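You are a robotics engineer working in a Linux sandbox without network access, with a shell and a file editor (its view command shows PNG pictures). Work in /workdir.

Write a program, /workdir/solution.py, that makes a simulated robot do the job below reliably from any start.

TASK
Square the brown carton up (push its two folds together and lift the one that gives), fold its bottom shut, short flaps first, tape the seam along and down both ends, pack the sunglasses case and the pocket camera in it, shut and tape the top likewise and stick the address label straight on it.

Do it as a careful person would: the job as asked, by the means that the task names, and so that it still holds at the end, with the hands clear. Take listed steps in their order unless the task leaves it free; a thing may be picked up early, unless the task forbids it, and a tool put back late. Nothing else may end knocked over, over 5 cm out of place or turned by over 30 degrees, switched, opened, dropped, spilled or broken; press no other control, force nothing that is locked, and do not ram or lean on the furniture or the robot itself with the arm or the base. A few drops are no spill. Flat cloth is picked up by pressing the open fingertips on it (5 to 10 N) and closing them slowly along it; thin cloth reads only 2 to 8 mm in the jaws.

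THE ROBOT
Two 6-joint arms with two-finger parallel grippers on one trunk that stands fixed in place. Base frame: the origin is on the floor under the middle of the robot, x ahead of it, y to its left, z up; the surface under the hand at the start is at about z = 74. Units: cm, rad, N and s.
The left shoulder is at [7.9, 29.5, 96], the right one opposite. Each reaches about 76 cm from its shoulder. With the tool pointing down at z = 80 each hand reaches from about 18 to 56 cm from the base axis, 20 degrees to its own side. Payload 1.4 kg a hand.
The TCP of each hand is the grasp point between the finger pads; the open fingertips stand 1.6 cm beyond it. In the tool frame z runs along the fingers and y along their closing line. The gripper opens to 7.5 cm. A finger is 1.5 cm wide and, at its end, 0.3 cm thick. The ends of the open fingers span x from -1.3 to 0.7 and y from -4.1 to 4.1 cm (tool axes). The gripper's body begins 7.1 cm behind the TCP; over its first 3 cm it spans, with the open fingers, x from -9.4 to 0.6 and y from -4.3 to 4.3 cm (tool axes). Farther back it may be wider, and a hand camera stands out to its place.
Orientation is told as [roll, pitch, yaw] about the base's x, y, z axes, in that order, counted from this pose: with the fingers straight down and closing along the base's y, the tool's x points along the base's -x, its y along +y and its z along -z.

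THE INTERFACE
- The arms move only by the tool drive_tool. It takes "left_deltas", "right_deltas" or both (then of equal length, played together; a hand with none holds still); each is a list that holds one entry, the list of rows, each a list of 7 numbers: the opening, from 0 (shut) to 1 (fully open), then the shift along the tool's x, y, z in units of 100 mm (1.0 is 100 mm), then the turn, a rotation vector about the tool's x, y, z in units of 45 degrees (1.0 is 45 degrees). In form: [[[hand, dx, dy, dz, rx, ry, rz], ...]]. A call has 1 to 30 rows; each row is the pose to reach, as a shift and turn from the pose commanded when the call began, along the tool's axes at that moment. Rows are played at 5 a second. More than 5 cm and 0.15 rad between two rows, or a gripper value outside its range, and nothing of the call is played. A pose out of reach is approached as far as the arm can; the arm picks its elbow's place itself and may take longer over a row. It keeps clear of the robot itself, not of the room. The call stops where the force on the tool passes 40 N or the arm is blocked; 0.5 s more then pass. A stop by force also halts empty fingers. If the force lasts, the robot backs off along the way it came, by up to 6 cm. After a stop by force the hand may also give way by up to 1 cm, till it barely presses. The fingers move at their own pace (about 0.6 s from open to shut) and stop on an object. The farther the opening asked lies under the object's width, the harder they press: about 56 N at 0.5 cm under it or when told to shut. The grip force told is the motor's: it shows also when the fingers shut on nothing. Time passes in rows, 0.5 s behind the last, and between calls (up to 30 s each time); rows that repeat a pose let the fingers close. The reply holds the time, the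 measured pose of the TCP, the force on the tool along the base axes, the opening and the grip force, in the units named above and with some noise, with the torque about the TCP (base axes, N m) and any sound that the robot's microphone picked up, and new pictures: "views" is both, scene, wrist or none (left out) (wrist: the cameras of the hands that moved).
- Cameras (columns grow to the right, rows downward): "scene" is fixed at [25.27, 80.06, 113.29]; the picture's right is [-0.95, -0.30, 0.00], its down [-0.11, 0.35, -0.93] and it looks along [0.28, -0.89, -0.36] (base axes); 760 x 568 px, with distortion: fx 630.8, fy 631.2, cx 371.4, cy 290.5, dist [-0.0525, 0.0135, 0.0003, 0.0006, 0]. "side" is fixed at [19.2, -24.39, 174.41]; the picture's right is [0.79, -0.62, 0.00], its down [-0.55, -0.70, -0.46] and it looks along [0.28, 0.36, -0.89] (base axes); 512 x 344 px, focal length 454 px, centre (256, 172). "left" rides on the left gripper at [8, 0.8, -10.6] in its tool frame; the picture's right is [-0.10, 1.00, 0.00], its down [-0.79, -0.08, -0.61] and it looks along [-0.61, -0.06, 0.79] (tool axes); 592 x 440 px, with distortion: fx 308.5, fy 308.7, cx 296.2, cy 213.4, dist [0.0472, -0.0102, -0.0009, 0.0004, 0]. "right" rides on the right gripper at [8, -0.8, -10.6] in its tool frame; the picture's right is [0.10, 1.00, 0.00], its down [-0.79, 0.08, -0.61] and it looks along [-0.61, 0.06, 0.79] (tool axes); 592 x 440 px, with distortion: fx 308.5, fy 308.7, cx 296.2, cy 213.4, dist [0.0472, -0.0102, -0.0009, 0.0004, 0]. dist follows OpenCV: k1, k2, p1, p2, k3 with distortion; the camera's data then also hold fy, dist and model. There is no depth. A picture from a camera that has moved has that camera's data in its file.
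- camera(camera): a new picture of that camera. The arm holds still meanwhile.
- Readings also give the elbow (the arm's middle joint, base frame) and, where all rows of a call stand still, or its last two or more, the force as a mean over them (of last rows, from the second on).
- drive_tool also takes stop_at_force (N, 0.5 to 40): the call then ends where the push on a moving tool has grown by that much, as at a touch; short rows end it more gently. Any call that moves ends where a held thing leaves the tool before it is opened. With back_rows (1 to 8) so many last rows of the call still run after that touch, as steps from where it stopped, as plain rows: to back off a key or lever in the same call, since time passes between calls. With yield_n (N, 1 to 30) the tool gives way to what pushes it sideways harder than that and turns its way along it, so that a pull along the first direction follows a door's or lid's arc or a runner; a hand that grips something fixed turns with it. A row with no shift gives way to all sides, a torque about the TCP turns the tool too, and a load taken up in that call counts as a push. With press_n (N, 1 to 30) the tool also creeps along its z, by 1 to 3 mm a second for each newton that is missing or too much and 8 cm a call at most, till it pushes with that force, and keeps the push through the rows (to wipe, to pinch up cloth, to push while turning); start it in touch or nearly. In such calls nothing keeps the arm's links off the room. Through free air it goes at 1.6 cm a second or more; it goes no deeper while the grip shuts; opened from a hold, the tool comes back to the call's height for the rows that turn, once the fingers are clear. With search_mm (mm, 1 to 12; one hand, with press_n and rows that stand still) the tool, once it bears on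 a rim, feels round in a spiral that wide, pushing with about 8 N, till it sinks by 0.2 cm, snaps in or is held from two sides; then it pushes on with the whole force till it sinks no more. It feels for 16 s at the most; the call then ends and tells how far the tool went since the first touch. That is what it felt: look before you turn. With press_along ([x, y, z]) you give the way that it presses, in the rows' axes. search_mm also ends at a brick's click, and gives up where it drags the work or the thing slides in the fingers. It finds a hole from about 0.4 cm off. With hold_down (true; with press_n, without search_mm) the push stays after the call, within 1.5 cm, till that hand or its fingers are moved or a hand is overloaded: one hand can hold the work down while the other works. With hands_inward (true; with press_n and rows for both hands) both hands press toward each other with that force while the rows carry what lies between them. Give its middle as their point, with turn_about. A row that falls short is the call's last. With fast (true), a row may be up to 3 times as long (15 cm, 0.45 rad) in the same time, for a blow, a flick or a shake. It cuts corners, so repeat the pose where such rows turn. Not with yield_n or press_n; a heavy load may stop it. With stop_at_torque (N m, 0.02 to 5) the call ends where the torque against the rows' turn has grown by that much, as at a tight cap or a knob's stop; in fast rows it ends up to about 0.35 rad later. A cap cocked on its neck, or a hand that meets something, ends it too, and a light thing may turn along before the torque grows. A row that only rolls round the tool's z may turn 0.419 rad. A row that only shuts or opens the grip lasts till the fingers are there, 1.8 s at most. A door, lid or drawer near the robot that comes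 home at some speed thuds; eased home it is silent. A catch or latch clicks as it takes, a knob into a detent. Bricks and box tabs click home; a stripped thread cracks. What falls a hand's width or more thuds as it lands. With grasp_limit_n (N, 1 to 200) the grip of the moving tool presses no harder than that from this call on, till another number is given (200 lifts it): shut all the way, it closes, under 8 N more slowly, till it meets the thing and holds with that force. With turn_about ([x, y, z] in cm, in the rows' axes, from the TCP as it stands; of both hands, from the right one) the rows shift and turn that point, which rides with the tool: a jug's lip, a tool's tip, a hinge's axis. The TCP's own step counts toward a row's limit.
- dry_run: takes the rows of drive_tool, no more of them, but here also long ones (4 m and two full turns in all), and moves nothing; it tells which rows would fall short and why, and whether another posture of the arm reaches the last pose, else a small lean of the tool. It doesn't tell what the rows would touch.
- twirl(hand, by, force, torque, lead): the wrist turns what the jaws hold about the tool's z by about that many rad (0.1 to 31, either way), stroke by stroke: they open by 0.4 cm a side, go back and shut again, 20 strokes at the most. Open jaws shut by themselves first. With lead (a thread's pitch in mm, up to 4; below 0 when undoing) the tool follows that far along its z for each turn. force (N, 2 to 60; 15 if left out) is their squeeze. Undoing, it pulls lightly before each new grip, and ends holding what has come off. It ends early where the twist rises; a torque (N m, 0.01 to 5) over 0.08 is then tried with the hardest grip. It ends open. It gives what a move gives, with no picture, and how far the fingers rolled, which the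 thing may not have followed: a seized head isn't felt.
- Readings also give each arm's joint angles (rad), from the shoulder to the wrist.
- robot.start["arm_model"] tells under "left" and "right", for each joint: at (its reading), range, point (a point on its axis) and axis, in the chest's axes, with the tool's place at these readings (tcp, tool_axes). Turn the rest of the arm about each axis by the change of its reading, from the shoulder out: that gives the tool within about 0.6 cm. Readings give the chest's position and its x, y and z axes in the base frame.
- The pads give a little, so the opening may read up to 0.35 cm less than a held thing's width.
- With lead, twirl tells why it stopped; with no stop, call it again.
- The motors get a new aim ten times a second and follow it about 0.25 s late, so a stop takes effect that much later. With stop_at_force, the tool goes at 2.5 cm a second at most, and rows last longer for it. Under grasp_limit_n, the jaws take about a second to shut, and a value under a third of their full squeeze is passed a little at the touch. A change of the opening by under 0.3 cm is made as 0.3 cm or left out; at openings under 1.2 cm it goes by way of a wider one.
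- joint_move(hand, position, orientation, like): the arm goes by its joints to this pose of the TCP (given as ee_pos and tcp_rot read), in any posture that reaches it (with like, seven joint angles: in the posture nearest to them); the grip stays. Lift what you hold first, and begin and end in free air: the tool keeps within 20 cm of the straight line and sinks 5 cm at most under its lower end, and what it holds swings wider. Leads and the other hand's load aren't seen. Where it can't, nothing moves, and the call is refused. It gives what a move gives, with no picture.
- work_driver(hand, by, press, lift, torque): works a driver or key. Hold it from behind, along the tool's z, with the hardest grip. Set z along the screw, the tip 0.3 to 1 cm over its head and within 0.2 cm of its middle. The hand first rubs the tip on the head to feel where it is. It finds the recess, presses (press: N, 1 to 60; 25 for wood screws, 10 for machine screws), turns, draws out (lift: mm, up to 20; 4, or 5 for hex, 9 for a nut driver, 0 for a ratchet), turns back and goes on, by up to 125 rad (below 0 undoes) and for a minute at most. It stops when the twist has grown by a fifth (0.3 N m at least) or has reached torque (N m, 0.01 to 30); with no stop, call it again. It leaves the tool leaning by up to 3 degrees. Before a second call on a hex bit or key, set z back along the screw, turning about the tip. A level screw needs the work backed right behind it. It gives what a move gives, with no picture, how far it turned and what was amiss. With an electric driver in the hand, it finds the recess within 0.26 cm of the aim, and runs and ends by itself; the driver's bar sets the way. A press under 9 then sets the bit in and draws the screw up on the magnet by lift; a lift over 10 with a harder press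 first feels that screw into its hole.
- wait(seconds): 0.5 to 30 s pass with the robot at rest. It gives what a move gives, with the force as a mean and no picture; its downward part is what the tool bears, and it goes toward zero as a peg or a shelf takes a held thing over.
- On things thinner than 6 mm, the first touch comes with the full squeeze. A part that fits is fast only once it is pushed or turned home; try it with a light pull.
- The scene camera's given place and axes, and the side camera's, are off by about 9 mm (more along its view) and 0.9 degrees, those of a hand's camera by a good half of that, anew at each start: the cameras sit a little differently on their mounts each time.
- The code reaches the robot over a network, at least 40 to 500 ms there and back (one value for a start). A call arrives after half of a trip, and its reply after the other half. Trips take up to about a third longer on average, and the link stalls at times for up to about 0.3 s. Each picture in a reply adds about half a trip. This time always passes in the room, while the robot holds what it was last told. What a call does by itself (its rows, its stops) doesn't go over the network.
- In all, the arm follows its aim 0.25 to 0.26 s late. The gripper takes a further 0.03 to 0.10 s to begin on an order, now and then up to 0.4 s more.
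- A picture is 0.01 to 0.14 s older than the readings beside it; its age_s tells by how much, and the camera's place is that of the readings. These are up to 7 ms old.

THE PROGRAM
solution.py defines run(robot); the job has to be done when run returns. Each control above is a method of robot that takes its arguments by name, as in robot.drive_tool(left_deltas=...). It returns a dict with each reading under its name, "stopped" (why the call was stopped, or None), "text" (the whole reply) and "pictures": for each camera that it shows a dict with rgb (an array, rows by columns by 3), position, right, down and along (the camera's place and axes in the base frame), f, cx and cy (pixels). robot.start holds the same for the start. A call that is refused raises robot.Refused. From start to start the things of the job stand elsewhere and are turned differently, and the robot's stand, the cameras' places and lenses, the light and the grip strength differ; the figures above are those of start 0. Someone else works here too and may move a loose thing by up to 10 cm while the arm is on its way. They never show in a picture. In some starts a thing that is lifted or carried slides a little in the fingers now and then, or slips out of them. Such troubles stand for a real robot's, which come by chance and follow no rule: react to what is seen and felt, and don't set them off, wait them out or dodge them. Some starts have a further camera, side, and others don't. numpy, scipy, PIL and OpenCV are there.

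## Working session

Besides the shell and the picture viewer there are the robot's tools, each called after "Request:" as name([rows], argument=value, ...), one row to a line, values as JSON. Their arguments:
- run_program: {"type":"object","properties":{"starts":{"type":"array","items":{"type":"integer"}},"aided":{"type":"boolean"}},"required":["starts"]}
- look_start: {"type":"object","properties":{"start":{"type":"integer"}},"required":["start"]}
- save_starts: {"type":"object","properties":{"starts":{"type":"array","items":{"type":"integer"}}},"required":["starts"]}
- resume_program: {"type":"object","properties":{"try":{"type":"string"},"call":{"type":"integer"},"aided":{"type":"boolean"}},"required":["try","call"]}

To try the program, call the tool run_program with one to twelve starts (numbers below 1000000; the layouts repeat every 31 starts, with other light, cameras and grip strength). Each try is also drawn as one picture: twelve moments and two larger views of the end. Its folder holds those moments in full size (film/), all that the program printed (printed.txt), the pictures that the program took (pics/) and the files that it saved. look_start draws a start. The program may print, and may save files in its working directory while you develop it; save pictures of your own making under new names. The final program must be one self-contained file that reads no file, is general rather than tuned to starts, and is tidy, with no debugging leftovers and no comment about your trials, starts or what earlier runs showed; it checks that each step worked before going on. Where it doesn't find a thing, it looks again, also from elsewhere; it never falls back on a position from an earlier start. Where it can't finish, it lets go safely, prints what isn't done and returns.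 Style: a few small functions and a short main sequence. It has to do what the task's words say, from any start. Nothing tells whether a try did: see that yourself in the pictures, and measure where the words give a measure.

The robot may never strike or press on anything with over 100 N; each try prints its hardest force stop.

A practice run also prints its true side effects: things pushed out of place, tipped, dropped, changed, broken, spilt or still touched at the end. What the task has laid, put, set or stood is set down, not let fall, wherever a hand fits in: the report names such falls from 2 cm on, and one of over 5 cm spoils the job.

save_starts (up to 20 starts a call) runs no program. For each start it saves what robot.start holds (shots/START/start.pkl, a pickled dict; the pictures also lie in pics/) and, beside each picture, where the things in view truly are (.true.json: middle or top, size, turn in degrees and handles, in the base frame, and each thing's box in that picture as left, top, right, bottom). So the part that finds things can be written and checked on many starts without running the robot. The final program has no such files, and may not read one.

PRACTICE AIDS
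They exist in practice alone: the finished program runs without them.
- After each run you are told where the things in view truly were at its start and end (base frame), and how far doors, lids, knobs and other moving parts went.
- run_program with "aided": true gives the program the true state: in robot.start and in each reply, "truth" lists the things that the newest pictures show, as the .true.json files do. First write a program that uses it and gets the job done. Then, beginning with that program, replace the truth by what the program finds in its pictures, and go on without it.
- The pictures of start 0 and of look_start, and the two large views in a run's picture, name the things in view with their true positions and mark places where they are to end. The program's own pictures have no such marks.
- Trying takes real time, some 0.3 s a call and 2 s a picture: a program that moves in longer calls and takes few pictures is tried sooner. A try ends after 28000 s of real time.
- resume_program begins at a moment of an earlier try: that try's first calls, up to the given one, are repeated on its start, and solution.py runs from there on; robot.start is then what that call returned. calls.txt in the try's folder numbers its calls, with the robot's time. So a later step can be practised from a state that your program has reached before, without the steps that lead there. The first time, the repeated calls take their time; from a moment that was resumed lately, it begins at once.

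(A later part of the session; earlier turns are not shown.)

```bash
cd /workdir && cat src/b3_job.py src/c_steps.py
```

```text
# ---------------------------------------------------------------- finding the things

def viewing_way(point, azimuth, slant, distance, roll=0.0):
    """A pose that has a point in the free half of the hand's picture."""
    sight = tool(azimuth, slant, roll)
    R = sight @ turn(Y, 17)
    return Way(point - distance * sight[:, 2] + R @ vec(-8, 0, 12.2), R, WIDE)


def safe_to_look(job, hand, way):
    """Whether a hand can go to a way, well over the things on the table and away from the robot itself."""
    q, margin = hand.joints(way)
    if margin < 9 or q[2] > 116:
        return False
    balls = hand.balls(way)
    return ((balls[:, 2] - balls[:, 3]).min() > 92 and balls[:, 0].max() < 56 and clearance(balls, SHOULDERS) > 2
            and clearance(balls, job.carton_space()) > 2 and gap_between(balls, hand.other.balls(rest_way(hand.other, 15))) > 6)


def varied_viewpoints(job, hand, point, count):
    """Poses to see a point from that differ as much as they can in every joint, in the order of the wrist's roll."""
    options = itertools.product(range(-180, 180, 20), (20, 35, 50, 62), (36, 46), (-90, -45, 0, 45, 90))
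    ways = [way for way in (viewing_way(point, *option) for option in options) if safe_to_look(job, hand, way)]
    angles = np.array([hand.joints(way)[0] for way in ways])
    scaled, chosen = angles / angles.std(0), [0]
    while len(chosen) < count:
        chosen.append(np.linalg.norm(scaled[:, None] - scaled[chosen], axis=2).min(1).argmax())
    return [ways[k] for k in sorted(chosen, key=lambda k: angles[k, 5])]


def next_viewpoint(job, hands, point, views):
    """The handiest hand and pose to see a point from, well away from where the views were taken."""
    options = itertools.product(range(-120, 121, 15), (-4, 8, 20, 32, 44, 56), (30, 36, 44, 52), (0, -45, 45))
    for (aside, *more), hand in itertools.product(sorted(options, key=lambda option: abs(option - vec(0, 30, 44, 0)) @ (1, 2, 2, 0.7)), hands):
        way = viewing_way(point, heading(point - shoulder(hand.side)) + aside, *more)
        if all(norm(way.p - view.reading.at(*FINGERTIP)) > 9 for view in views[-3:]) and safe_to_look(job, hand, way):
            return hand, way
    return hands[0], rest_way(hands[0], -10)


def view_from(job, hand, way):
    job.rig.travel({hand: way, hand.other: rest_way(hand.other, 15)}, must_arrive=False)
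    return take_views(job.rig, [hand])


def take_views(rig, hands):
    rig.call("wait", seconds=0.6)
    return [hand.look() for hand in hands]


def calibrate(rig, views, flat):
    """Work out the arms' errors from views of the flat carton. Tells where it lies and how well each view agrees."""
    def sighting(view):
        """The carton's edges in one view, wherever the arm's errors have put them."""
        rough = search(tube_parts, flat, [view], 7, range(-12, 13, 3))[0]

        def scene(numbers):
            return tube_parts(rough.child(nudge(numbers)))
        return view.edges(scene(fit(scene, np.zeros(6), (2, 2, 1, 3, 3, 3), [view])[0]), 3)

    def scene(numbers):
        for view in views:
            view.camera = view.hand.camera(view.reading, numbers[3:].reshape(2, -1)[int(view.hand.side < 0)])
        return corners_of(tube_parts(level(*numbers[:2], TABLE, numbers[2])))

    def misses(numbers):
        corners = scene(numbers)
        return np.concatenate([found.misses(view, corners) for found, view in zip(edges, views)])
    spread = np.r_[10, 10, 20, ERROR_SPREAD, ERROR_SPREAD] / 4    # edge points share their errors, so they count for less
    numbers = guess = np.r_[flat.p[:2], flat.yaw, np.zeros(len(spread) - 3)]
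    edges = [sighting(view) for view in views]
    for scale in (20, 6, 2, 0.7, 0.7):
        numbers = solve(misses, numbers, guess, spread, scale, rounds=1)
        corners, flat = scene(numbers), level(*numbers[:2], TABLE, numbers[2])
        if scale <= 2:
            edges = [view.edges(tube_parts(flat), 3 + scale) for view in views]
    for hand, errors in zip(rig.hands, numbers[3:].reshape(2, -1)):
        hand.errors = errors
    return flat, vec(*(found.agreeing(view, corners) for found, view in zip(edges, views)))



def table_edge(views):
    """How far ahead of the robot the pale table begins."""
    xs = np.arange(14, 42, 0.5)
    rows = [np.linspace((x, -15, TABLE), (x, 40, TABLE), 100) for x in xs]
    pale, in_sight = np.transpose([sum(view.share("white", row) for view in views) for row in rows])
    shares = pale / (in_sight + 20)
    return xs[(shares[3:] - shares[:-3]).argmax()] + 0.75


class Job:
    """The robot, and what it knows of the things on the table."""

    def __init__(self, robot):
        self.rig = Rig(robot)
        self.carton = self.gun = self.gun_home = self.gun_board = self.tray = self.feeder = self.leaflet = self.edge = self.spot = self.tape_spot = None
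        self.loose = {}    # what still lies on the tray
        self.opened = 2.0    # the angle between the carton's walls
        self.flaps = np.zeros(4)    # how far the left, right, far and near flap are folded in
        self.carton_seen_at = None    # after how many moves

    def is_shut(self):
        return self.flaps[2:].min() > 80

    def carton_space(self):
        """A block that holds the carton and its flaps."""
        if self.carton is None:
            return []
        top = self.carton.p[2] + (FLAP * cosd(self.flaps.min()) if self.carton.p[2] > TABLE else SHORT * sind(self.opened) + 1)
        return [(level(*self.carton.p[:2], TABLE, self.carton.yaw), vec(13, 13, top - TABLE))]

    def blocks(self, *but):
        """What the hands have to keep clear of."""
        blocks = [*self.boards(), (self.leaflet, vec(5, 26, 15)),
                  (self.feeder.moved(2.9, 0, -3.8), vec(5.4, 5.9, 3.75)), (self.feeder.moved(-2.85, 0, -0.15), vec(0.35, 4.8, 0.1))]
        blocks += [(frame, SIZES[name] / 2) for name, frame in self.loose.items() if name not in but]
        blocks += [(Frame(self.gun.at(*ROLL), turn(Z, angle)), vec(4.9, 2.7, 2.9)) for angle in (0, 60, 120)]
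        return blocks + [(self.gun.moved(-9.3, -1.7), vec(6, 1.1, 1.7)), (self.gun.moved(11, -3.5), vec(4.3, 2.8, 2.9))]

    def boards(self):
        return [(self.tray, TRAY), (self.gun_board, GUN_BOARD)]

    def room_around(self, spot, half):
        """How far a rectangle on the table is from the tray and the tape gun's board."""
        grid = itertools.product(np.linspace(-half[0], half[0], 7), np.linspace(-half[1], half[1], 9), TRAY[2:])
        return clearance(np.pad(spot.p + np.array(list(grid)) @ spot.R.T, ((0, 0), (0, 1))), self.boards())

    def is_free(self, spot, from_edge, from_tray):
        """Whether the carton can stand on a spot."""
        return spot.p[0] >= self.edge + from_edge and self.room_around(spot, CARTON) > from_tray

    def free_spot(self, x, yaw):
        """The place nearest to the robot's middle where the carton can stand."""
        return easiest([(level(x, y, TABLE, yaw),) for y in np.arange(0, 20, 0.5)], lambda spot: self.is_free(spot, 0, 2.5))[0]

    def find(self, what, model, guess, hands, enough=0.62, **options):
        """Look for a thing from one place after another, till it is plain or two looks agree. Two hands look first from where they rest."""
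        views, aim = [], guess
        for _ in range(7):
            views += view_from(self, *next_viewpoint(self, hands, aim.p, views)) if views or len(hands) == 1 else take_views(self.rig, hands)
            frame, shape, share = locate(model, guess, views[-3:], **options)
            self.seen(what, frame, shape, share, views[-3:], model)
            if share > enough or share > 0.45 and aim is not guess and frame.near(aim, 0.7, 4):
                self.rig.travel({hand: rest_way(hand) for hand in self.rig.hands})
                return frame, shape, views[-3:]
            aim = frame if share > 0.35 else guess
        raise Trouble(f"the {what} was not found")

    def find_lying(self, angles, foot=FLAP):
        """Where the carton lies, and how far it is open: about one of the angles."""
        if self.carton_seen_at != self.rig.moves:
            self.carton, (self.opened,), _ = self.find("lying carton", functools.partial(tube_parts, foot=foot), level(*self.carton.p[:2], TABLE, self.carton.yaw),
                                                       self.rig.hands, shapes=[(angle,) for angle in angles], slack=(3,))
            self.carton_seen_at = self.rig.moves
        return self.carton

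    def find_upright(self):
        """Where the carton stands. A flap that plainly stands otherwise than expected is noted."""
        if self.carton_seen_at != self.rig.moves:
            self.carton, shape, views = self.find("carton", carton_parts, self.carton, self.rig.hands, shapes=[(0, *self.flaps)], slack=CARTON_SLACK)
            self.carton_seen_at = self.rig.moves
            for k, others in enumerate([] if self.is_shut() else [(0, 28, 86)] * 2 + [(0, 52)] * 2):
                angles = (shape[k + 1], *others)
                scores = [sum(view.agreement(carton_parts(self.carton, *shape[:k + 1], angle, *shape[k + 2:]), ZERO[None])[0] for view in views) for angle in angles]
                if max(scores) > scores[0] + 7:
                    self.flaps[k] = angles[np.argmax(scores)]
                    self.note("FLAP", k, vec(*scores))
        return self.carton

    def find_gun(self):
        self.gun = self.find("tape gun", gun_parts, self.gun, [self.rig.left], 0.75)[0]
        return self.gun

    def find_loose(self, name):
        self.loose[name] = self.find(name, MODELS[name], self.loose[name], [self.rig.right], span=13, turns=range(-48, 49, 6))[0]
        return self.loose[name]

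    def last_look(self, hand, what, frame):
        """Where the hand that is about to take a thing sees it, unless it has been moved."""
        views = [hand.look()]
        (near, _, share), (anywhere, _, best) = locate(MODELS[what], frame, views, 1, (0,)), locate(MODELS[what], frame, views)
        self.seen(what, near, (), share, views, MODELS[what])
        expect(best < max(0.5, share + 0.05) or anywhere.near(frame, 2, 10), f"the {what} has been moved")
        return near if share > 0.5 else frame

    def find_hanging_label(self, hand, guess):
        def label(numbers):
            return guess.moved(BENDS_AT).child(nudge(numbers)).moved(-BENDS_AT)
        views = take_views(self.rig, [hand])
        numbers, shares = fit(lambda numbers: label_parts(label(numbers), BENDS_AT), np.zeros(6), (0.6, 0.6, 0.4, 8, 8, 8), views, (20, 14, 8, 5, 3))
        self.seen("hanging", label(numbers), numbers, shares[0], views, lambda frame, *_: label_parts(frame, BENDS_AT))
        expect(shares[0] > 0.25, "the label is not in the jaws")
        return label(numbers)


def get_to_know_arms(job):
    """Find the flat carton and use it to work out the arms' errors. Tells the views that were taken of it."""
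    rig = job.rig
    rig.travel({hand: above(hand, hand.way, 103) for hand in rig.hands})
    for swing in (-40, -25, -55):
        rig.travel({hand: rest_way(hand, swing) for hand in rig.hands})
        flat = search(tube_parts, level(45, 20, TABLE, 0), take_views(rig, rig.hands), 18, range(-40, 41, 5))[0]
        views = [view for hand in rig.hands for way in varied_viewpoints(job, hand, flat.at(0, -SHORT / 2), 9) for view in view_from(job, hand, way)]
        job.carton, shares = calibrate(rig, views, flat)
        job.note("calibrated", (shares * 100).round(), *(hand.errors for hand in rig.hands))
        if np.median(shares) > 0.6:
            return views
    raise Trouble("the flat carton was not found")


def survey(job):
    job.edge = table_edge(get_to_know_arms(job))
    job.gun = job.find("tape gun", gun_parts, level(45, 41, GUN_HEIGHT, 0), [job.rig.left], 0.75, span=16)[0]
    job.gun_board = job.gun.moved(0.7, 0, TABLE + TRAY[2] - GUN_HEIGHT)
    job.tray = job.find("tray", tray_parts, level(48, -23, TABLE + TRAY[2], 0), [job.rig.right], 0.5, span=20, turns=range(0, 360, 10))[0]
    job.loose = on_tray(job.tray)
    job.feeder = job.loose["label"]
    job.leaflet = level(max(60, job.carton.p[0] + 15) + 5, job.carton.p[1] - SHORT / 2, TABLE, 0)
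    job.spot, job.tape_spot = job.free_spot(max(36, job.edge + 8.5), 0), job.free_spot(max(38.5, job.edge + 10.5), TAPING_YAW)

# ---------------------------------------------------------------- making up the carton

def rest_way(hand, swing=-40, lean=22):
    """Where a hand waits: swung in, with its camera on the work, or swung out of the other's way."""
    azimuth = swing * hand.side
    return Way(shoulder(hand.side) + turn(Z, azimuth) @ vec(22, 0, 2 + 0.4 * lean), tool(azimuth, lean), WIDE)


def resting(hand):
    return norm(hand.way.p - rest_way(hand).p) < 1


def above(hand, way, height):
    """A way raised to a height, and leaning out or in as far as the arm's reach needs there."""
    way = way.shifted(max(0, height - way.p[2]) * Z).pushing(ZERO)
    axis = np.cross(unit((way.p - shoulder(hand.side)) * (1, 1, 0)), Z)
    options = [(way._replace(R=turn(axis, angle) @ way.R),) for angle in sorted(range(-40, 70, 5), key=abs)]
    return easiest(options, lambda raised: hand.ease([raised]))[0]


def withdraw(job, *hands, height=103):
    job.rig.move({hand: above(hand, hand.way, height) for hand in hands})
    job.rig.travel({hand: rest_way(hand) for hand in job.rig.hands if hand in hands or hand.aside})
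    for hand in job.rig.hands:
        hand.aside = False


def approach(job, goals, height=103):
    """Bring hands over their goals and down to them, a resting hand making room."""
    plans = {hand: above(hand, way, height) for hand, way in goals.items()}
    for hand in job.rig.hands:
        hand.aside = hand not in goals and (hand.aside or resting(hand))
        if hand.aside:
            plans[hand] = rest_way(hand, 15)
    job.rig.travel(plans)
    job.rig.move(goals, hold=1, steer=0.8)


def get_clear(job):
    """Take the hands off whatever they touch or pinch, and back to where they rest."""
    busy = [hand for hand in job.rig.hands if not resting(hand)]
    for hand in busy:
        hand.back_off(ZERO)
        hand.set_jaws(min(hand.opening + 2.5, WIDE))
    for hand in busy:
        if hand.p[2] < 99:
            hand.back_off(2 * Z - 2 * hand.R[:, 2])
    if busy:
        withdraw(job, *busy)


def attempt(job, step, *arguments):
    """Do a step. Where it goes wrong, get clear and begin it anew, with a new look."""
    for tries_left in (3, 2, 1, 0):
        try:
            return step(job, *arguments)
        except Trouble as trouble:
            print(f"{step.__name__}: {trouble}")
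            job.note("TROUBLE")
            for _ in range(2):
                with contextlib.suppress(Trouble):
                    get_clear(job)
            if not tries_left:
                raise


def fold_way(hand, flat, x, lean, out, inset=0.0, higher=0.0):
    """The jaws so far open that, with the outer fingertip on the table, the inner one is level with a fold's crease."""
< truncated lines 292-373 >
...gertips at the foot of the left wall, leaning away from it, and how easily they get there."""
    def ease(way):
        return job.rig.left.ease([way, way.shifted(lean / 25 * tube.R[:, 1])], job.blocks())
    way, = easiest([(Way(tube.at(0, LONG / 2 + 0.4, 0.4), tube.R @ turn(Y, -out) @ turn(X, -lean) @ DOWN, 0),) for out in (10, 0, 20)], ease)
    return way, ease(way)


def corner_way(tube, angle, spread=4.5):
    """The right jaws astride the opened carton's upper right edge."""
    lean = np.interp(angle, (20, 60), (19, 31))
    corner = vec(0, -LONG / 2 - BOARD - SHORT * cosd(angle), 2 * BOARD + SHORT * sind(angle))
    lower_tip = corner + spread * sind(lean) * vec(0, np.tan(np.radians(min(lean, 90 - angle))), -1)
    return Way(tube.at(*lower_tip + spread / 2 * turn(X, lean) @ Y), tube.R @ turn(Y, -12) @ turn(X, lean) @ DOWN, spread)


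def crease_walls(job):
    """Slide the opened carton away from the tape gun and bend its walls past square, so that they spring back to it."""
    rig, left, right, tube = job.rig, job.rig.left, job.rig.right, job.carton
    across, sliding_at = tube.R[:, 1], max(55, job.opened + 8)

    def ease(slide):
        return min(foot_way(job, tube.moved(y=-slide), 48)[1], right.ease([corner_way(tube.moved(y=-slide), angle) for angle in (90, 110, 135)]))

    def squeeze(angle, slide, lean):
        foot, corner = foot_way(job, tube.moved(y=-slide), lean)[0], corner_way(tube.moved(y=-slide), angle)
        diagonal = tube.R @ vec(0, LONG + SHORT * cosd(angle), -SHORT * sind(angle))
        push = diagonal * min(5 + 3 * (angle - job.opened), 50) / (LONG * SHORT * sind(angle))
        return {left: foot.pushing(-push * (1, 1, 0)), right: corner.pushing(push)}
    slide, = easiest([(slide,) for slide in range(13)], ease)
    lean = 19 if slide else 48
    start = {hand: way.pushing(ZERO).shifted(1.5 * hand.side * across) for hand, way in squeeze(job.opened, 0, lean).items()}
    approach(job, {hand: way.shifted(3 * Z) for hand, way in start.items()}, 96)
    rig.move({left: start[left], right: start[right].shifted(0.5 * Z)}, step=1)
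    steps = [(angle, 0, lean) for angle in np.arange(job.opened, sliding_at, 10)] + [(sliding_at, slide * k / 3, lean) for k in (1, 2, 3)]
    for step in steps + [(angle, slide, 48) for angle in np.linspace(sliding_at, 104, 6)]:
        rig.settle(squeeze(*step), within=0.8, tries=2, firmly=True, step=1)
        job.note("crease", *step)
    job.carton, left.bias, right.bias = tube.moved(y=-slide), ZERO, ZERO
    right.move(right.way.pushing(2 * across - 12 * Z), hold=1)
    job.note("steep")
    left.move(above(left, foot_way(job, job.carton, 25)[0].shifted(10 * across), TABLE + 15))
    job.note("left gone")
    right.move(*(corner_way(job.carton, angle).pushing(-10 * Z) for angle in (120, 135)), step=0.7)
    rig.call("wait", seconds=20)
    job.note("pressed")
    right.move(*(corner_way(job.carton, angle).pushing(-force * Z) for angle, force in ((115, 3), (95, 0))), step=1)
    job.note("released")


def square_up(job):
    angles, higher = (2, 14, 28, 42, 58, 74, 90), 0.0
    job.find_lying(angles)
    for force in (23, 25, 27, 29, 30, 30):
        if job.opened > 8:
            crease_walls(job)
        else:
            make_room(job)
            if ways := meet_folds(job, higher):
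                higher += -0.1 if open_fold(job, *ways, force) else 0.06
        job.rig.move({hand: hand.way.pushing(ZERO).shifted(4 * Z + hand.side * job.carton.R[:, 1]) for hand in job.rig.hands}, step=1)
        withdraw(job, *job.rig.hands)
        job.opened = 90
        job.find_lying(angles)
        if job.opened > 80:
            return
    raise Trouble("the carton did not open")


def flap_grip(spot, lean, along=0.0, tilt=90.0):
    """The far long flap of an upright carton (tilt 90), or the upper one of a lying carton (0), in the jaws."""
    R = spot.R @ turn(Y, tilt - 90)
    return Way(spot.p + R @ vec(SHORT / 2 + BOARD / 2, along, HIGH / 2 + FLAP - 3), R @ tool(90, lean))


def stand_up(job, spot, foot):
    """Take the lying carton by its upper flap and stand it on a spot. foot: its lower end's length."""
    hand, tube = job.rig.right, job.find_lying([job.opened], foot)
    middle = tube.moved(0, -SHORT * cosd(job.opened), SHORT * (sind(job.opened) - 0.5) + BOARD)

    def path(lean, along, first):
        ways = [flap_grip(middle, lean, along, 0)._replace(R=flap_grip(middle, lean, along, first).R)]
        for tilt in np.linspace(first, 90, 5):
            share = (tilt - first) / (90 - first)
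            x, y, _ = middle.p + share * (spot.p - middle.p)
            z = TABLE + (HIGH / 2 + foot) * sind(tilt) + (SHORT / 2 + BOARD) * cosd(tilt) + 2 * min(1, 4 * share)
            ways.append(flap_grip(level(x, y, z, tube.yaw + share * (spot.yaw - tube.yaw)), lean, along, tilt))
        ways[1] = ways[1]._replace(p=ways[0].p + 3.5 * Z)
        return [ways[0].shifted(-5 * ways[0].R[:, 2])] + ways
    options = [(lean, along, first) for first in (15, 25, 35) for lean in (40, 30, 50, 60) for along in (0, -3, 3)]
    before, start, lifted, *ways = path(*easiest(options, lambda *option: hand.ease(path(*option))))
    approach(job, {hand: before.jaws(5.5)})
    hand.move(start, step=2, hold=1)
    job.note("at flap")
    hand.move(start.jaws(1.8), lifted.jaws(0), step=1, hold=3, grasp_limit_n=25)
    job.note("pinched")
    expect(hand.holds(BOARD, 0.25), "the flap is not in the jaws")
    hand.move(*ways, step=2.5, hold=1, steer=0.8)
    job.note("upright")
    hand.move(ways[-1].shifted(-2.3 * Z), step=1, hold=1)
    hand.set_jaws(3)
    hand.move(hand.way.shifted(-5 * hand.way.R[:, 2]))
    withdraw(job, hand)
    job.carton = spot.moved(z=foot + HIGH)
    job.find_upright()


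def bend_short_flap(job, end):
    """Pinch a short flap and bend it in between the long ones, which keeps the carton square."""
    box = job.find_upright()

    def way(angle, reach, lean, out):
        hinge = box.at(0, end * LONG / 2)
        return Way(hinge + box.R @ turn(X, end * angle) @ vec(-1.5, 0, reach), box.R @ turn(X, end * lean) @ tool(0, out))

    def path(out):
        bends = [(angle, 4.5, angle) for angle in (27, 39, 50, 62, 35)]
        return [way(*place, out) for place in ((0, 10, 22), (0, 4.5, 15), (12, 4.5, 15), *bends, (33, 11, 33))]
    options = [(hand, out) for out in (28, 20, 36, 10) for hand in job.rig.hands[::-end]]
    hand, out = easiest(options, lambda hand, out: hand.ease(path(out), job.blocks()))
    over, down, pinch, *bend, back, free = path(out)
    approach(job, {hand: over.jaws(4.5)})
    hand.move(down, step=2, hold=1)
    hand.move(pinch.jaws(0), hold=3, grasp_limit_n=20)
    job.note("pinched", hand.name, out)
    expect(hand.holds(0.5, 0.4), "the flap is not in the jaws")
    hand.move(*bend, hold=1)
    job.note("bent")
    hand.move(back)
    hand.set_jaws(3)
    hand.move(free)
    withdraw(job, hand)
    job.flaps[int(end < 0)] = 28


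def on_flap(hinge, inward, angle, reach, force, gap=0.6):
    """The point on the outer face of a flap that is folded by an angle, and a push against it there."""
    along, outward = cosd(angle) * Z + sind(angle) * inward, sind(angle) * Z - cosd(angle) * inward
    return hinge + reach * along + gap * outward, -force * outward


def fold_short_flaps(job):
    job.find_upright()
    for end, angle in zip((1, -1), job.flaps):
        if angle < 15:
            bend_short_flap(job, end)
    rig, box = job.rig, job.find_upright()

    def ways(angle, reach, force, gap=0.6, lean=None):
        plans = {}
        for hand in rig.hands:
            p, push = on_flap(box.at(0, hand.side * LONG / 2), -hand.side * box.R[:, 1], angle, reach, force, gap)
            plans[hand] = Way(p, box.R @ tool(-90 * hand.side, lean or 48 - angle / 10), 4.5, push)
        return plans
    approach(job, ways(10, 5.5, 0, 3.5))
    for angle in range(20, 131, 10):
        rig.move(ways(angle, np.interp(angle, (40, 100), (5.5, 4.8)), np.interp(angle, (25, 60, 130), (0, 2.5, 3.5))), step=1, steer=0.5, firmly=True)
        job.note("flaps")
    rig.move(ways(140, 4.8, 6), step=1)
    rig.call("wait", seconds=30)
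    job.note("pressed")
    for plans in (ways(100, 4.8, 0, lean=34), ways(45, 4.8, 0, 2, 34), ways(10, 9, 0, 2, 34)):
        rig.move(plans, step=1.5)
    withdraw(job, *rig.hands)
    job.flaps[:2] = 86
    job.find_upright()
    expect(job.flaps[:2].min() > 70, "the short flaps did not stay down")


def drag_to(job, spot, near_enough=1.5):
    """Slide the open carton to a spot by one of its long flaps."""
    hand, box = job.rig.right, job.find_upright()
    goal = spot.moved(z=box.p[2] - TABLE)
    if box.near(goal, near_enough, 7):
        return

    def path(back, lean):
        start, end = (flap_grip(frame.moved(-back, 0, -HIGH / 2), lean, -2) for frame in (box, goal))
        return [start.shifted(5 * Z), start, end.shifted(0.2 * Z), end.shifted(5 * Z)]
    options = itertools.product((0, SHORT + BOARD), (35, 45, 55, 25, 15))
    over, start, end, free = path(*easiest(options, lambda *option: hand.ease(path(*option))))
    approach(job, {hand: over.jaws(5)})
    hand.move(start, step=2, hold=1)
    hand.set_jaws(0, grasp_limit_n=20)
    expect(hand.holds(0.5, 0.4), "the flap is not in the jaws")
    hand.move(end, step=2, hold=1)
    hand.set_jaws(3.5)
    hand.move(free)
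    withdraw(job, hand)
    job.carton = goal
    expect(job.find_upright().near(goal, 3, 10), "the carton did not get to its place")


def seam_gapes(view, box):
    """Whether the carton's dark inside shows between the long flaps."""
    light = sample(view.light, view.project(np.array([box.at(x, y) for x in np.arange(-3.5, 3.6, 0.25) for y in np.arange(-2, 6.1, 0.5)])))
    return np.mean(light < np.percentile(light, 70) - 1) > 0.07


def look_along_seam(job):
    """From the seam's line, the right hand sees best where it runs and how the long flaps stand. Tells the view."""
    hand, box = job.rig.right, job.carton
    hand.aside = False
    job.rig.travel({hand: above(hand, Way(box.at(0, -12, 16), box.R @ tool(90, 30), WIDE), 0)})
    view, = take_views(job.rig, [hand])
    angles, slack = ((5, 52), CARTON_SLACK) if seam_gapes(view, box) else ((90,), (4, 1, 1, 1, 1))
    shapes = [(0, 88, 88, *pair) for pair in itertools.product(angles, repeat=2)]
    box, shape, share = locate(carton_parts, box, [view], 4, (-8, -4, 0, 4, 8), shapes, slack)
    job.seen("seam", box, shape, share, [view], carton_parts)
    expect(share > 0.45, "the carton is not where it stood")
    job.carton, job.flaps[2:] = box, shape[3:]
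    return view


def fold_long_flaps(job):
    rig, box = job.rig, job.find_upright()
    axes = {rig.left: box.R @ tool(0, 50), rig.right: box.R @ tool(125, 50, -20)}

    def ways(angle, reach, force, gap=0.6):
        plans = {}
        for hand in rig.hands:
            hinge = box.at(-hand.side * SHORT / 2, hand.side * np.interp(angle, (68, 92), (0, 1.5)), BOARD / 2)
            p, push = on_flap(hinge, hand.side * box.R[:, 0], angle, reach, force, gap)
            plans[hand] = Way(p, axes[hand], 0, push)
        return plans
    approach(job, ways(0, 5.5, 0, 3.5))
    for angle in range(0, 85, 7):
        rig.settle(ways(angle, 5.5, 0.28 * min(angle, 11 + 0.28 * angle)), within=0.3, tries=4, firmly=True, step=1)
        job.note("flaps", angle, rig.left.bias, rig.right.bias)
    rig.move(ways(92, 5.5, 11), step=1)
    rig.call("wait", seconds=30)
    job.note("pressed")
    for plans in (ways(70, 5.5, 2), ways(50, 6, 0, 1), ways(40, 8, 0, 3)):
        rig.move(plans, step=1.5)
    withdraw(job, *rig.hands)
    job.flaps[2:] = 53
    job.find_upright()
    look_along_seam(job)
    expect(job.flaps[2:].min() > 36, "the long flaps sprang open again")


def on_short_wall(hand, middle, R, force=0.0, gap=0.0):
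    inward = -hand.side * middle.R[:, 1]
    return Way(middle.p - (LONG / 2 + BOARD + gap) * inward, R, 0, force * inward)


def carry_between(job, places, axes, force):
    """Clamp the carton's short walls between two fingertips and take the point midway through the places."""
    rig, gap = job.rig, 0.0

    def held(k, **options):
        return {hand: on_short_wall(hand, places[k], axes[hand][k], **options) for hand in rig.hands}
    approach(job, held(0, gap=2.8))
    for _ in range(2):
        rig.move(held(0, force=force, gap=gap), step=1, hold=2)
        gap += (norm(rig.left.p - rig.right.p) - norm(rig.left.way.p - rig.right.way.p)) / 2
        job.note("held", gap)
    expect(abs(gap - 0.4) < 1.2, "the carton is not between the fingertips")
    for k in range(1, len(places)):
        rig.move(held(k, force=force, gap=gap), step=1.2, hold=1, steer=0.4)
        job.note("carried")
    rig.move(held(-1, gap=2.8), step=1)
    withdraw(job, *rig.hands)


def slide_carton(job, spot):
    """Slide the shut carton to a spot, between both hands."""
    start = job.find_upright().moved(z=-HIGH / 2)
    places = [level(x, y, start.p[2], yaw) for x, y, yaw in np.linspace((*start.p[:2], start.yaw), (*spot.p[:2], spot.yaw), 5)]

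    def ease(hand, R):
        return min(hand.ease([on_short_wall(hand, place, R, gap=gap) for gap in (1.5, 2.8)], [(place, CARTON)]) for place in places[::4])
    axes = {hand: [max((tool(-azimuth * hand.side, lean, roll) for azimuth in (60, 75, 90, 105) for lean in (35, 45, 55) for roll in range(-90, 91, 30)),
                       key=lambda R: ease(hand, R))] * len(places) for hand in job.rig.hands}
    carry_between(job, places, axes, 3)
    job.carton = places[-1].moved(z=HIGH / 2)
    expect(job.find_upright().near(places[-1], 5, 12), "the carton did not get to its place")


def lay_on_side(job):
    """Lift the carton by its near side, so that it swings over, and lay it down with its open end toward the robot."""
    start, hands = job.find_upright().moved(-4.5, 0, -HIGH / 2 - 1), job.rig.hands
    shares, heights = (0, 0.2, 0.45, 0.75, 1, 1, 1), TABLE + vec(start.p[2] - TABLE, 13.5, 16, 18, 18.5, 14.5, 11.6)

    def plan(dx, dy):
        end = job.spot.at(dx, dy)
        places = [level(*(start.p + share * (end - start.p))[:2], z, (1 - share) * start.yaw) for share, z in zip(shares, heights)]

        def rolled(hand, lean):
            return [turn(Y, 60 * share - lean) @ turn(X, -45 * hand.side) @ DOWN for share in shares]

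        def ease(hand, axes):
            return hand.ease([on_short_wall(hand, place, R, gap=2.8) for place, R in zip(places, axes)], job.blocks())
        axes = {hand: easiest([(rolled(hand, lean),) for lean in (50, 60, 40, 68)], lambda axes: ease(hand, axes))[0] for hand in hands}
        return places, axes, min(ease(hand, axes[hand]) for hand in hands)
    places, axes, _ = easiest((plan(dx, dy) for dy in (3, 0, 7, 11) for dx in (7, 4, 1)), lambda places, axes, ease: ease)
    carry_between(job, places, axes, 7)
    job.carton, job.flaps = level(*(places[-1].p + X)[:2], TABLE, 0), np.zeros(4)
    job.find_lying([90], 0.5)
```

```bash
cd /workdir && cat src/d_taping.py src/e_packing.py
```

```text
# ---------------------------------------------------------------- the tape gun

GUN_AXES = DOWN @ turn(Z, 180)    # in the hand that tapes with it
ROLLER_IN_HAND = GUN_AXES.T @ (ROLLER - HANDLE)
ON_TOP, ON_WALL = -6.5 * Z, 5.5 * Y    # the roller's push


def handle_grip(gun, lean=None):
    """The grip for taping, or with a lean the one turned the other way round, for shifting the gun."""
    R = gun.R @ (GUN_AXES if lean is None else tool(0, lean))
    return Way(gun.at(*HANDLE) + R @ FINGERTIP, R, 0)


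def grip_gun(job, grip):
    hand = job.rig.left
    approach(job, {hand: grip.shifted(7 * Z).jaws(5.5)}, 98)
    job.last_look(hand, "tape gun", job.gun)
    hand.move(grip.jaws(5.5), step=2, hold=1)
    expect(norm(hand.miss()) < 1.2, "the fingers did not get round the tape gun's handle")
    hand.set_jaws(0, grasp_limit_n=200)
    job.note("gun gripped")
    expect(hand.holds(2.2, 0.4), "the tape gun is not in the jaws")
    hand.work_with(load=GUN_WEIGHT, load_at=grip.R.T @ (job.gun.at(1.2) - grip.p) + FINGERTIP)


def release_gun(job, grip):
    hand = job.rig.left
    hand.settle(grip.shifted(0.8 * Z))
    hand.work_with()
    hand.move(grip, step=1, hold=1)
    hand.set_jaws(5.5)
    hand.move(hand.way.shifted(7 * Z))
    job.note("gun released")
    withdraw(job, hand)


def shift_gun(job, goal):
    hand, gun = job.rig.left, job.gun
    lean, = easiest([(10,), (20,), (30,), (40,)], lambda lean: hand.ease([handle_grip(gun, lean), handle_grip(goal, lean)]))
    grip_gun(job, handle_grip(gun, lean))
    hand.move(*(handle_grip(place, lean).shifted(1.2 * Z) for place in (gun, goal)), step=2)
    job.gun = goal
    release_gun(job, handle_grip(goal, lean))
    expect(job.find_gun().near(goal, 2.5, 10), "the tape gun did not get to its place")


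def turn_gun(job):
    """Turn the gun on its board so that the hand can take it for taping."""
    def place(angle, nearer):
        R = turn(Z, angle)
        return Frame(vec(*job.gun_board.at(3.4 - nearer, 1)[:2], GUN_HEIGHT) - R @ ROLL, R)
    options = itertools.product((-55, -62, -70), (6, 9, 12, 3))
    gun = job.find_gun()
    job.gun_home = job.gun_home or gun
    shift_gun(job, place(*easiest(options, lambda *option: job.rig.left.ease([handle_grip(place(*option))]))))


def return_gun(job):
    job.find_gun()
    shift_gun(job, job.gun_home)


def gun_way(box, along, height, slope, push=ZERO):
    """The roller's middle over the seam, with the handle leading at a slope. Heights count from the shut flaps."""
    forward, up = vec(0, -cosd(slope), -sind(slope)), vec(0, -sind(slope), cosd(slope))
    R = box.R @ np.column_stack([forward, up, -X]) @ GUN_AXES
    return Way(box.at(0, along, height + 0.45), R, 0, box.R @ push)


def gun_ready(box):
    return gun_way(box, 14, 7, 38)


@contextlib.contextmanager
def holding_gun(job):
    """The left hand has the gun ready beyond the carton, and lays it back whatever happens."""
    hand, grip = job.rig.left, handle_grip(job.find_gun())
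    grip_gun(job, grip)
    try:
        hand.move(grip.shifted(10 * Z), step=2)
        hand.work_with(ROLLER_IN_HAND, hand.load, hand.load_at)
        job.rig.travel({hand: gun_ready(job.carton.moved(-8))})
        yield
    finally:
        if hand.holds(2.2, 0.8) or MOCK:
            beside = gun_ready(job.carton.moved(-8))
            hand.back_off((beside.p - hand.p) * Z)
            hand.move(beside)
            hand.work_with(FINGERTIP, hand.load, hand.load_at)
            job.rig.travel({hand: grip.shifted(10 * Z)})
            release_gun(job, grip)
        hand.work_with()


def line_up(job):
    """See where the seam runs, and how far the gun has sagged sideways in the jaws."""
    def gun(numbers):
        return Frame(hand.tcp, hand.R @ GUN_AXES).child(nudge(numbers)).moved(*-HANDLE)
    hand = job.rig.left
    hand.settle(gun_ready(job.carton))
    view = look_along_seam(job)
    numbers, (share,) = fit(lambda numbers: tape_parts(gun(numbers)), vec(0, -1, 0, 0, 2, 0), (0.5, 0.5, 0.5, 1, 3, 1), [view], (16, 12, 8, 5, 3))
    job.seen("tape", gun(numbers), (), share, [view], tape_parts)
    expect(share > 0.4, "the tape gun has slid in the jaws")
    sag = (gun(numbers).at(*ROLLER) - hand.p) @ hand.R[:, 2]
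    hand.work_with(hand.point + sag * Z, hand.load, hand.load_at)
    job.note("sag", sag, numbers)


def roll(hand, box, along, height, slope, push=ZERO):
    """Move the roller, and tell how far along the seam and how high it has got."""
    hand.move(gun_way(box, along, height, slope, push), step=1.2, hold=1, steer=0.5)
    hand.rig.job.note("roll", along, height, slope, box.local(hand.p) - 0.45 * Z)
    return box.local(hand.p)[1:] - (0, 0.45)


def roll_up_wall(hand, box):
    """Start a strip on the near wall and carry it over the edge. Tells where on the top it has got to, and whether it stuck."""
    wall = -LONG / 2 - BOARD - ROLLER_RADIUS
    hand.move(gun_way(box, 0, 4, 60), gun_way(box, wall - 2, 3.5, 80))
    hand.settle(gun_way(box, wall - 2, -4.5, 80))
    hand.rig.heard = ""
    for height in (-4.5, -4.5, -2.5):
        wall, _ = roll(hand, box, wall, height, 80, ON_WALL)
    stuck = hand.rig.has_heard("rip")
    roll(hand, box, wall, -1, 80, 0.8 * ON_WALL)
    roll(hand, box, wall, 2.4, 80)
    hand.settle(gun_way(box, wall + 2.2, 2.4, 77))
    return wall + 2.2, stuck


def roll_along_top(hand, box, start, slope):
    """Lay tape from a start, over the far edge and down that wall. Tells whether it was heard to come off the roll all the way."""
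    _, top = roll(hand, box, start, ROLLER_RADIUS, slope, ON_TOP)
    expect(abs(top - ROLLER_RADIUS) < 1.2, "the roller did not land on the flaps")
    stuck = []
    for along in np.linspace(start, 7, int((7 - start) / 2.7) + 1)[1:]:
        _, last = roll(hand, box, along, top, np.interp(along, (start, 7), (slope, 40)), ON_TOP)
        stuck.append(hand.rig.has_heard("rip"))
    for along in range(8, 16):
        wall, height = roll(hand, box, along, top, 38, ON_TOP)
        if height < last - 0.6 or MOCK and along == 11:
            return roll_down_and_cut(hand, box, wall, last - ROLLER_RADIUS) and all(stuck)
    raise Trouble("the tape gun did not find the carton's far edge")


def roll_down_and_cut(hand, box, wall, top):
    roll(hand, box, wall + 0.3, top - 1.2, 33)
    wall, _ = roll(hand, box, wall, top - 1.5, 30, -0.8 * ON_WALL)
    hand.rig.heard = ""
    for down in (3, 4.8):
        wall, _ = roll(hand, box, wall, top - down, 30, -ON_WALL)
    stuck = hand.rig.has_heard("rip")
    for slope in (30, 40, 48, 54, 60):
        roll(hand, box, wall, top - 4.8, slope, -0.35 * ON_WALL)
        if hand.rig.has_heard("snap"):
            break
    hand.move(gun_way(box, wall + 2.5, top - 4, 45), gun_way(box, wall + 2.5, 9, 45), step=2)
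    return stuck


def pin_carton(job, way, stages):
    """Bring the right fingertips down on the carton, by stages of a height and a push."""
    hand = job.rig.right
    hand.settle(way.shifted((stages[0][0] + 3) * Z), tries=2)
    for height, force in stages:
        hand.move(way.shifted(height * Z).pushing(-force * Z), step=1.2, hold=1, steer=0.7)
        job.note("pin")
        expect(norm(hand.miss(firmly=True)) < 3, "the fingertips slid off the flaps")


def tack_flaps(job):
    """Hold both long flaps shut at the near end, a finger on each, and tape their far half."""
    hand, box = job.rig.left, job.carton
    spread = np.clip(SHORT * (1 - sind(job.flaps[2:].min())) + 2, 5.6, WIDE)
    pin_carton(job, Way(box.at(0, -6.5, 0.45), box.R @ tool(90, 45), spread), ((3, 1), (2, 4), (1, 8), (0.3, 13), (0, 17)))
    hand.settle(gun_way(box, -1, 3, 45))
    roll_along_top(hand, box, -1, 45)
    hand.other.back_off(7 * Z)


def lay_strip(job):
    """Pin the carton down beside the seam and lay one strip from wall to wall."""
    hand, box = job.rig.left, job.carton
    ways = [(Way(box.at(5.5, 0, 0.45), box.R @ tool(*posture), 0),) for posture in ((122, 60, -28), (120, 52, -35), (135, 65, -8))]
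    pin, = easiest(ways, lambda way: hand.other.ease([way.shifted(-Z)], job.blocks()))
    pin_carton(job, pin, ((0, 5), (0, 13), (0, 20)))
    start, stuck = roll_up_wall(hand, box)
    stuck &= roll_along_top(hand, box, start, 75)
    hand.other.back_off(2 * Z - 3 * pin.R[:, 2])
    withdraw(job, hand.other)
    expect(stuck, "the tape did not stick all the way")


def tape_seam(job):
    job.find_upright()
    with holding_gun(job):
        line_up(job)
        if not job.is_shut():
            tack_flaps(job)
            line_up(job)
            expect(job.is_shut(), "the tape did not hold the flaps")
        lay_strip(job)
    job.flaps[:] = 90
    job.find_upright()
    look_along_seam(job)
    withdraw(job, job.rig.right)
    expect(job.is_shut(), "the tape did not hold the flaps")


# ---------------------------------------------------------------- packing

PACKING_TILT = -13    # lifts the hand's camera clear of the short flap
GRIP_HEIGHT = {"case": 1.5, "camera": 0.9}    # of the fingertips over the item's underside


def item_grip(job, name, item, blocks):
    """The grip across an item that comes nearest to the hand's tilt in the carton, and how easily the hand gets there."""
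    hand = job.rig.right

    def way(flip, lean, sideways, along):
        R = item.R @ turn(Y, sideways) @ tool(flip, lean)
        height = GRIP_HEIGHT[name] - SIZES[name][2] / 2 + abs(sideways) / 25
        return Way(item.at(0, -along * sind(flip) * SIZES[name][1], height) + abs(sideways) / 50 * R[:, 2], R, WIDE)

    def ease(*option):
        grip = way(*option)
        reach = hand.joints(grip.shifted(3 * Z))[1] / 3
        if reach < 0:
            return reach - 10
        balls = hand.balls(grip)
        return min(reach, clearance(np.vstack([balls + (0, 0, up, 0) for up in (0.3, 2, 4, 6)]), blocks) / 0.5)
    options = itertools.product((90, -90), (PACKING_TILT, -5, 3), (0, -8, 8, -16, 16), (0.1, 0.22, 0))
    option = easiest(sorted(options, key=lambda option: 2 * option[1] + abs(option[2])), ease)
    return way(*option), ease(*option)


def handy_place(job, name, blocks):
    """The nearest place that an item can be slid to, and gripped at."""
    item, half = job.loose[name], SIZES[name] / 2 - 0.5
    rim = np.vstack([beads(item.at(x, -half[1]), item.at(x, half[1]), 0.5, 6) for x in (-half[0], half[0])])

    def overhang(shift):
        return max(abs(job.tray.local(item.p + shift)[:2]) - TRAY[:2]) if item.p[2] - half[2] > TRAY_TOP else -10

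    def ease(shift):
        room = min(clearance(rim + np.r_[share * shift, 0], blocks) for share in (0.3, 0.6, 1))
        if room < min(1, clearance(rim, blocks)) or overhang(shift) > max(-2, overhang(ZERO)):
            return -100
        return item_grip(job, name, Frame(item.p + shift, item.R), blocks)[1] / (1 if shift.any() else 0.35)
    shifts = [item.R @ (x, y, 0) for x, y in itertools.product(np.arange(-15, 16, 2.5), (0, -3, 3, -6, 6, -9, 9))]
    return Frame(item.p + easiest([(shift,) for shift in sorted(shifts, key=norm)], ease)[0], item.R)


def slide_item(job, name, place, blocks):
    """Press the fingertips on an item and draw it along, as far as they stay on it."""
    hand, item = job.rig.right, job.loose[name]
    points = np.linspace(item.p, place.p, int(norm(place.p - item.p) / 3) + 2) + SIZES[name][2] / 2 * Z

    def path(aside, roll):
        tools = [tool(heading(item.p - shoulder(hand.side)) + aside, lean, roll) for lean in range(10, 56, 5)]
        return [easiest([(Way(p, R, 0),) for R in tools], lambda way: hand.ease([way.shifted(-Z)], blocks))[0] for p in points]
    ways = path(*easiest(itertools.product((0, 15, -15, 30, -30), (0, -90, 90)), lambda *option: hand.ease(path(*option), blocks)))
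    job.note("slide", name, item.local(place.p), hand.ease(ways, blocks), ways[0].R[:, 2], ways[0].R[:, 0], ways[-1].R[:, 2])
    approach(job, {hand: above(hand, ways[0], ways[0].p[2] + 5)}, 98)
    hand.settle(ways[0].shifted(1.5 * Z))
    for way in [ways[0].pushing(-9 * Z), *(way.pushing(3 * unit(place.p - item.p) - 9 * Z) for way in ways[1:])]:
        hand.move(way, step=1, hold=1)
        job.note("slid", job.where(name))
        if hand.miss()[2] > 2.2:
            break
    hand.back_off(5 * Z - 3 * hand.R[:, 2])
    withdraw(job, hand)


def with_flaps_up(box):
    return box.moved(z=(FLAP - HIGH) / 2), CARTON + (1, 1, FLAP / 2 + 0.5)


def in_carton(box, x, height, lean, grip=0.0):
    """The fingertips over the carton's floor, with the wrist leaning back from the far wall."""
    return Way(box.at(x, 2, BOARD + height - HIGH), box.R @ turn(Y, -lean) @ tool(-90, PACKING_TILT), grip)


def packing_spot(job):
    """The free place nearest to the work spot where the right hand gets at the items and fits down into the carton."""
    hand = job.rig.right
    grips = [item_grip(job, name, handy_place(job, name, blocks), blocks)[0]
             for name, blocks in (("case", job.blocks("case")), ("camera", job.blocks("case", "camera")))]

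    def ease(spot):
        if not job.is_free(spot, 4.5, 1.5):
            return -100
        box = spot.moved(z=HIGH + BOARD)
        ways = [in_carton(box, *way) for way in ((0.5, 1.5, 9), (0.5, 8, 8), (3.3, 1, 15), (5, 5.5, 18), (-1.2, 2.5, 6))]
        return min(*(hand.joints(way)[1] / 4 for way in ways), *(max(0.7, clearance(hand.balls(grip), [with_flaps_up(box)]) / 0.5) for grip in grips))
    shifts = sorted(itertools.product((2, 0, -2, -4, -6), range(10, -12, -2), (25, 35, 45, 55)), key=lambda shift: norm((shift - vec(0, 0, 35)) / (1, 1, 4)))
    spot, = easiest([(level(*job.spot.at(dx, dy), yaw),) for dx, dy, yaw in shifts], ease)
    job.note("spot", spot.p - job.spot.p, spot.yaw, ease(spot))
    return spot


def grip_item(job, name):
    """Take an item in the jaws, first sliding it to where it can be gripped. Tells the grip."""
    hand, blocks = job.rig.right, [*job.blocks(name), with_flaps_up(job.carton)]
    for slides_left in (3, 2, 1, 0):
        item, place = job.find_loose(name), handy_place(job, name, blocks)
        if place.near(item, 1, 1) or not slides_left:
            break
        slide_item(job, name, place, blocks)
        job.loose[name] = place
    grip, ease = item_grip(job, name, item, blocks)
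    job.note("grip", name, ease, item.local(grip.p), item.R.T @ grip.R[:, 2])
    approach(job, {hand: above(hand, grip, grip.p[2] + 8)}, 98)
    grip = grip.shifted(job.last_look(hand, name, item).p - item.p)
    hand.settle(grip.shifted(3.5 * Z))
    hand.move(grip, step=1.5, hold=1)
    expect(norm(hand.miss()) < 1.2, f"the fingers did not get round the {name}")
    hand.set_jaws(0, grasp_limit_n=30)
    job.note("gripped", job.where(name))
    expect(hand.holds(SIZES[name][0], 0.6), f"the {name} is not in the jaws")
    return grip.jaws(0)


def way_into_carton(hand, box):
    return [*(above(hand, in_carton(box, 0.5, 10, 8), TABLE + HIGH + up) for up in (FLAP + 7, 4)), in_carton(box, 0.7, 8, 8)]


def lower_item(job, name, x, lean):
    """Bring an item down to the carton's floor, holding it so lightly at the end that it lies down level."""
    hand, (over, *ways) = job.rig.right, way_into_carton(job.rig.right, job.carton)
    job.rig.travel({hand: over})
    hand.settle(over)
    job.note("over")
    for way, squeeze in zip(ways + [in_carton(job.carton, x, GRIP_HEIGHT[name] + up, lean) for up in (4.4, 0.2)], (30, 30, 30, 7)):
        hand.move(way, step=1.2, hold=2, steer=0.3, grasp_limit_n=squeeze)
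        job.note("down", job.where(name))
        expect(hand.miss()[2] > -2.2, f"the {name} did not go down into the carton")


def leave_carton(job):
    hand = job.rig.right
    hand.move(*(way.jaws(None) for way in way_into_carton(hand, job.carton)[::-1] if way.p[2] > hand.p[2] - 1), step=2)


def pack(job, name, x, lean):
    """Set an item down on the carton's floor. If it does not get there, lay it back."""
    hand, box = job.rig.right, job.find_upright()
    grip = grip_item(job, name)
    try:
        hand.move(grip.shifted(3 * Z), above(hand, grip, grip.p[2] + 8), above(hand, grip, 98), step=2.5)
        lower_item(job, name, x, lean)
    except Trouble:
        over_carton = (abs(box.local(hand.p)) < CARTON)[:2].all()
        if hand.holds(SIZES[name][0], 1):
            if over_carton:
                leave_carton(job)
            job.rig.travel({hand: above(hand, grip, 98)})
            hand.move(above(hand, grip, grip.p[2] + 8), grip.shifted(3 * Z), grip, step=2, hold=1)
            raise
        if not over_carton:
            raise
    hand.set_jaws(SIZES[name][0] + 0.7)
    del job.loose[name]
    job.note("released", job.where(name))
    hand.move(in_carton(box, x, max(5.5, hand.p[2] - TABLE), lean, None), step=2)
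    hand.set_jaws(2)
    leave_carton(job)
    withdraw(job, hand)


def pack_case(job):
    pack(job, "case", 0.5, 10)


def pack_camera(job):
    """Draw the case to the near wall, and set the camera down beside it."""
    hand, box = job.rig.right, job.find_upright()
    over, *ways = way_into_carton(hand, box)
    approach(job, {hand: over}, 98)
    places = ((1.5, 5.5, 10), (4.8, 5.5, 20), (4.8, 2.5, 20), (-1.2, 2.5, 6), (-0.5, 5.5, 6))
    hand.move(*ways, *(in_carton(box, *place) for place in places), step=1.2)
    job.note("slid", job.where("case"))
    leave_carton(job)
    withdraw(job, hand)
    pack(job, "camera", 3.3, 17)
```

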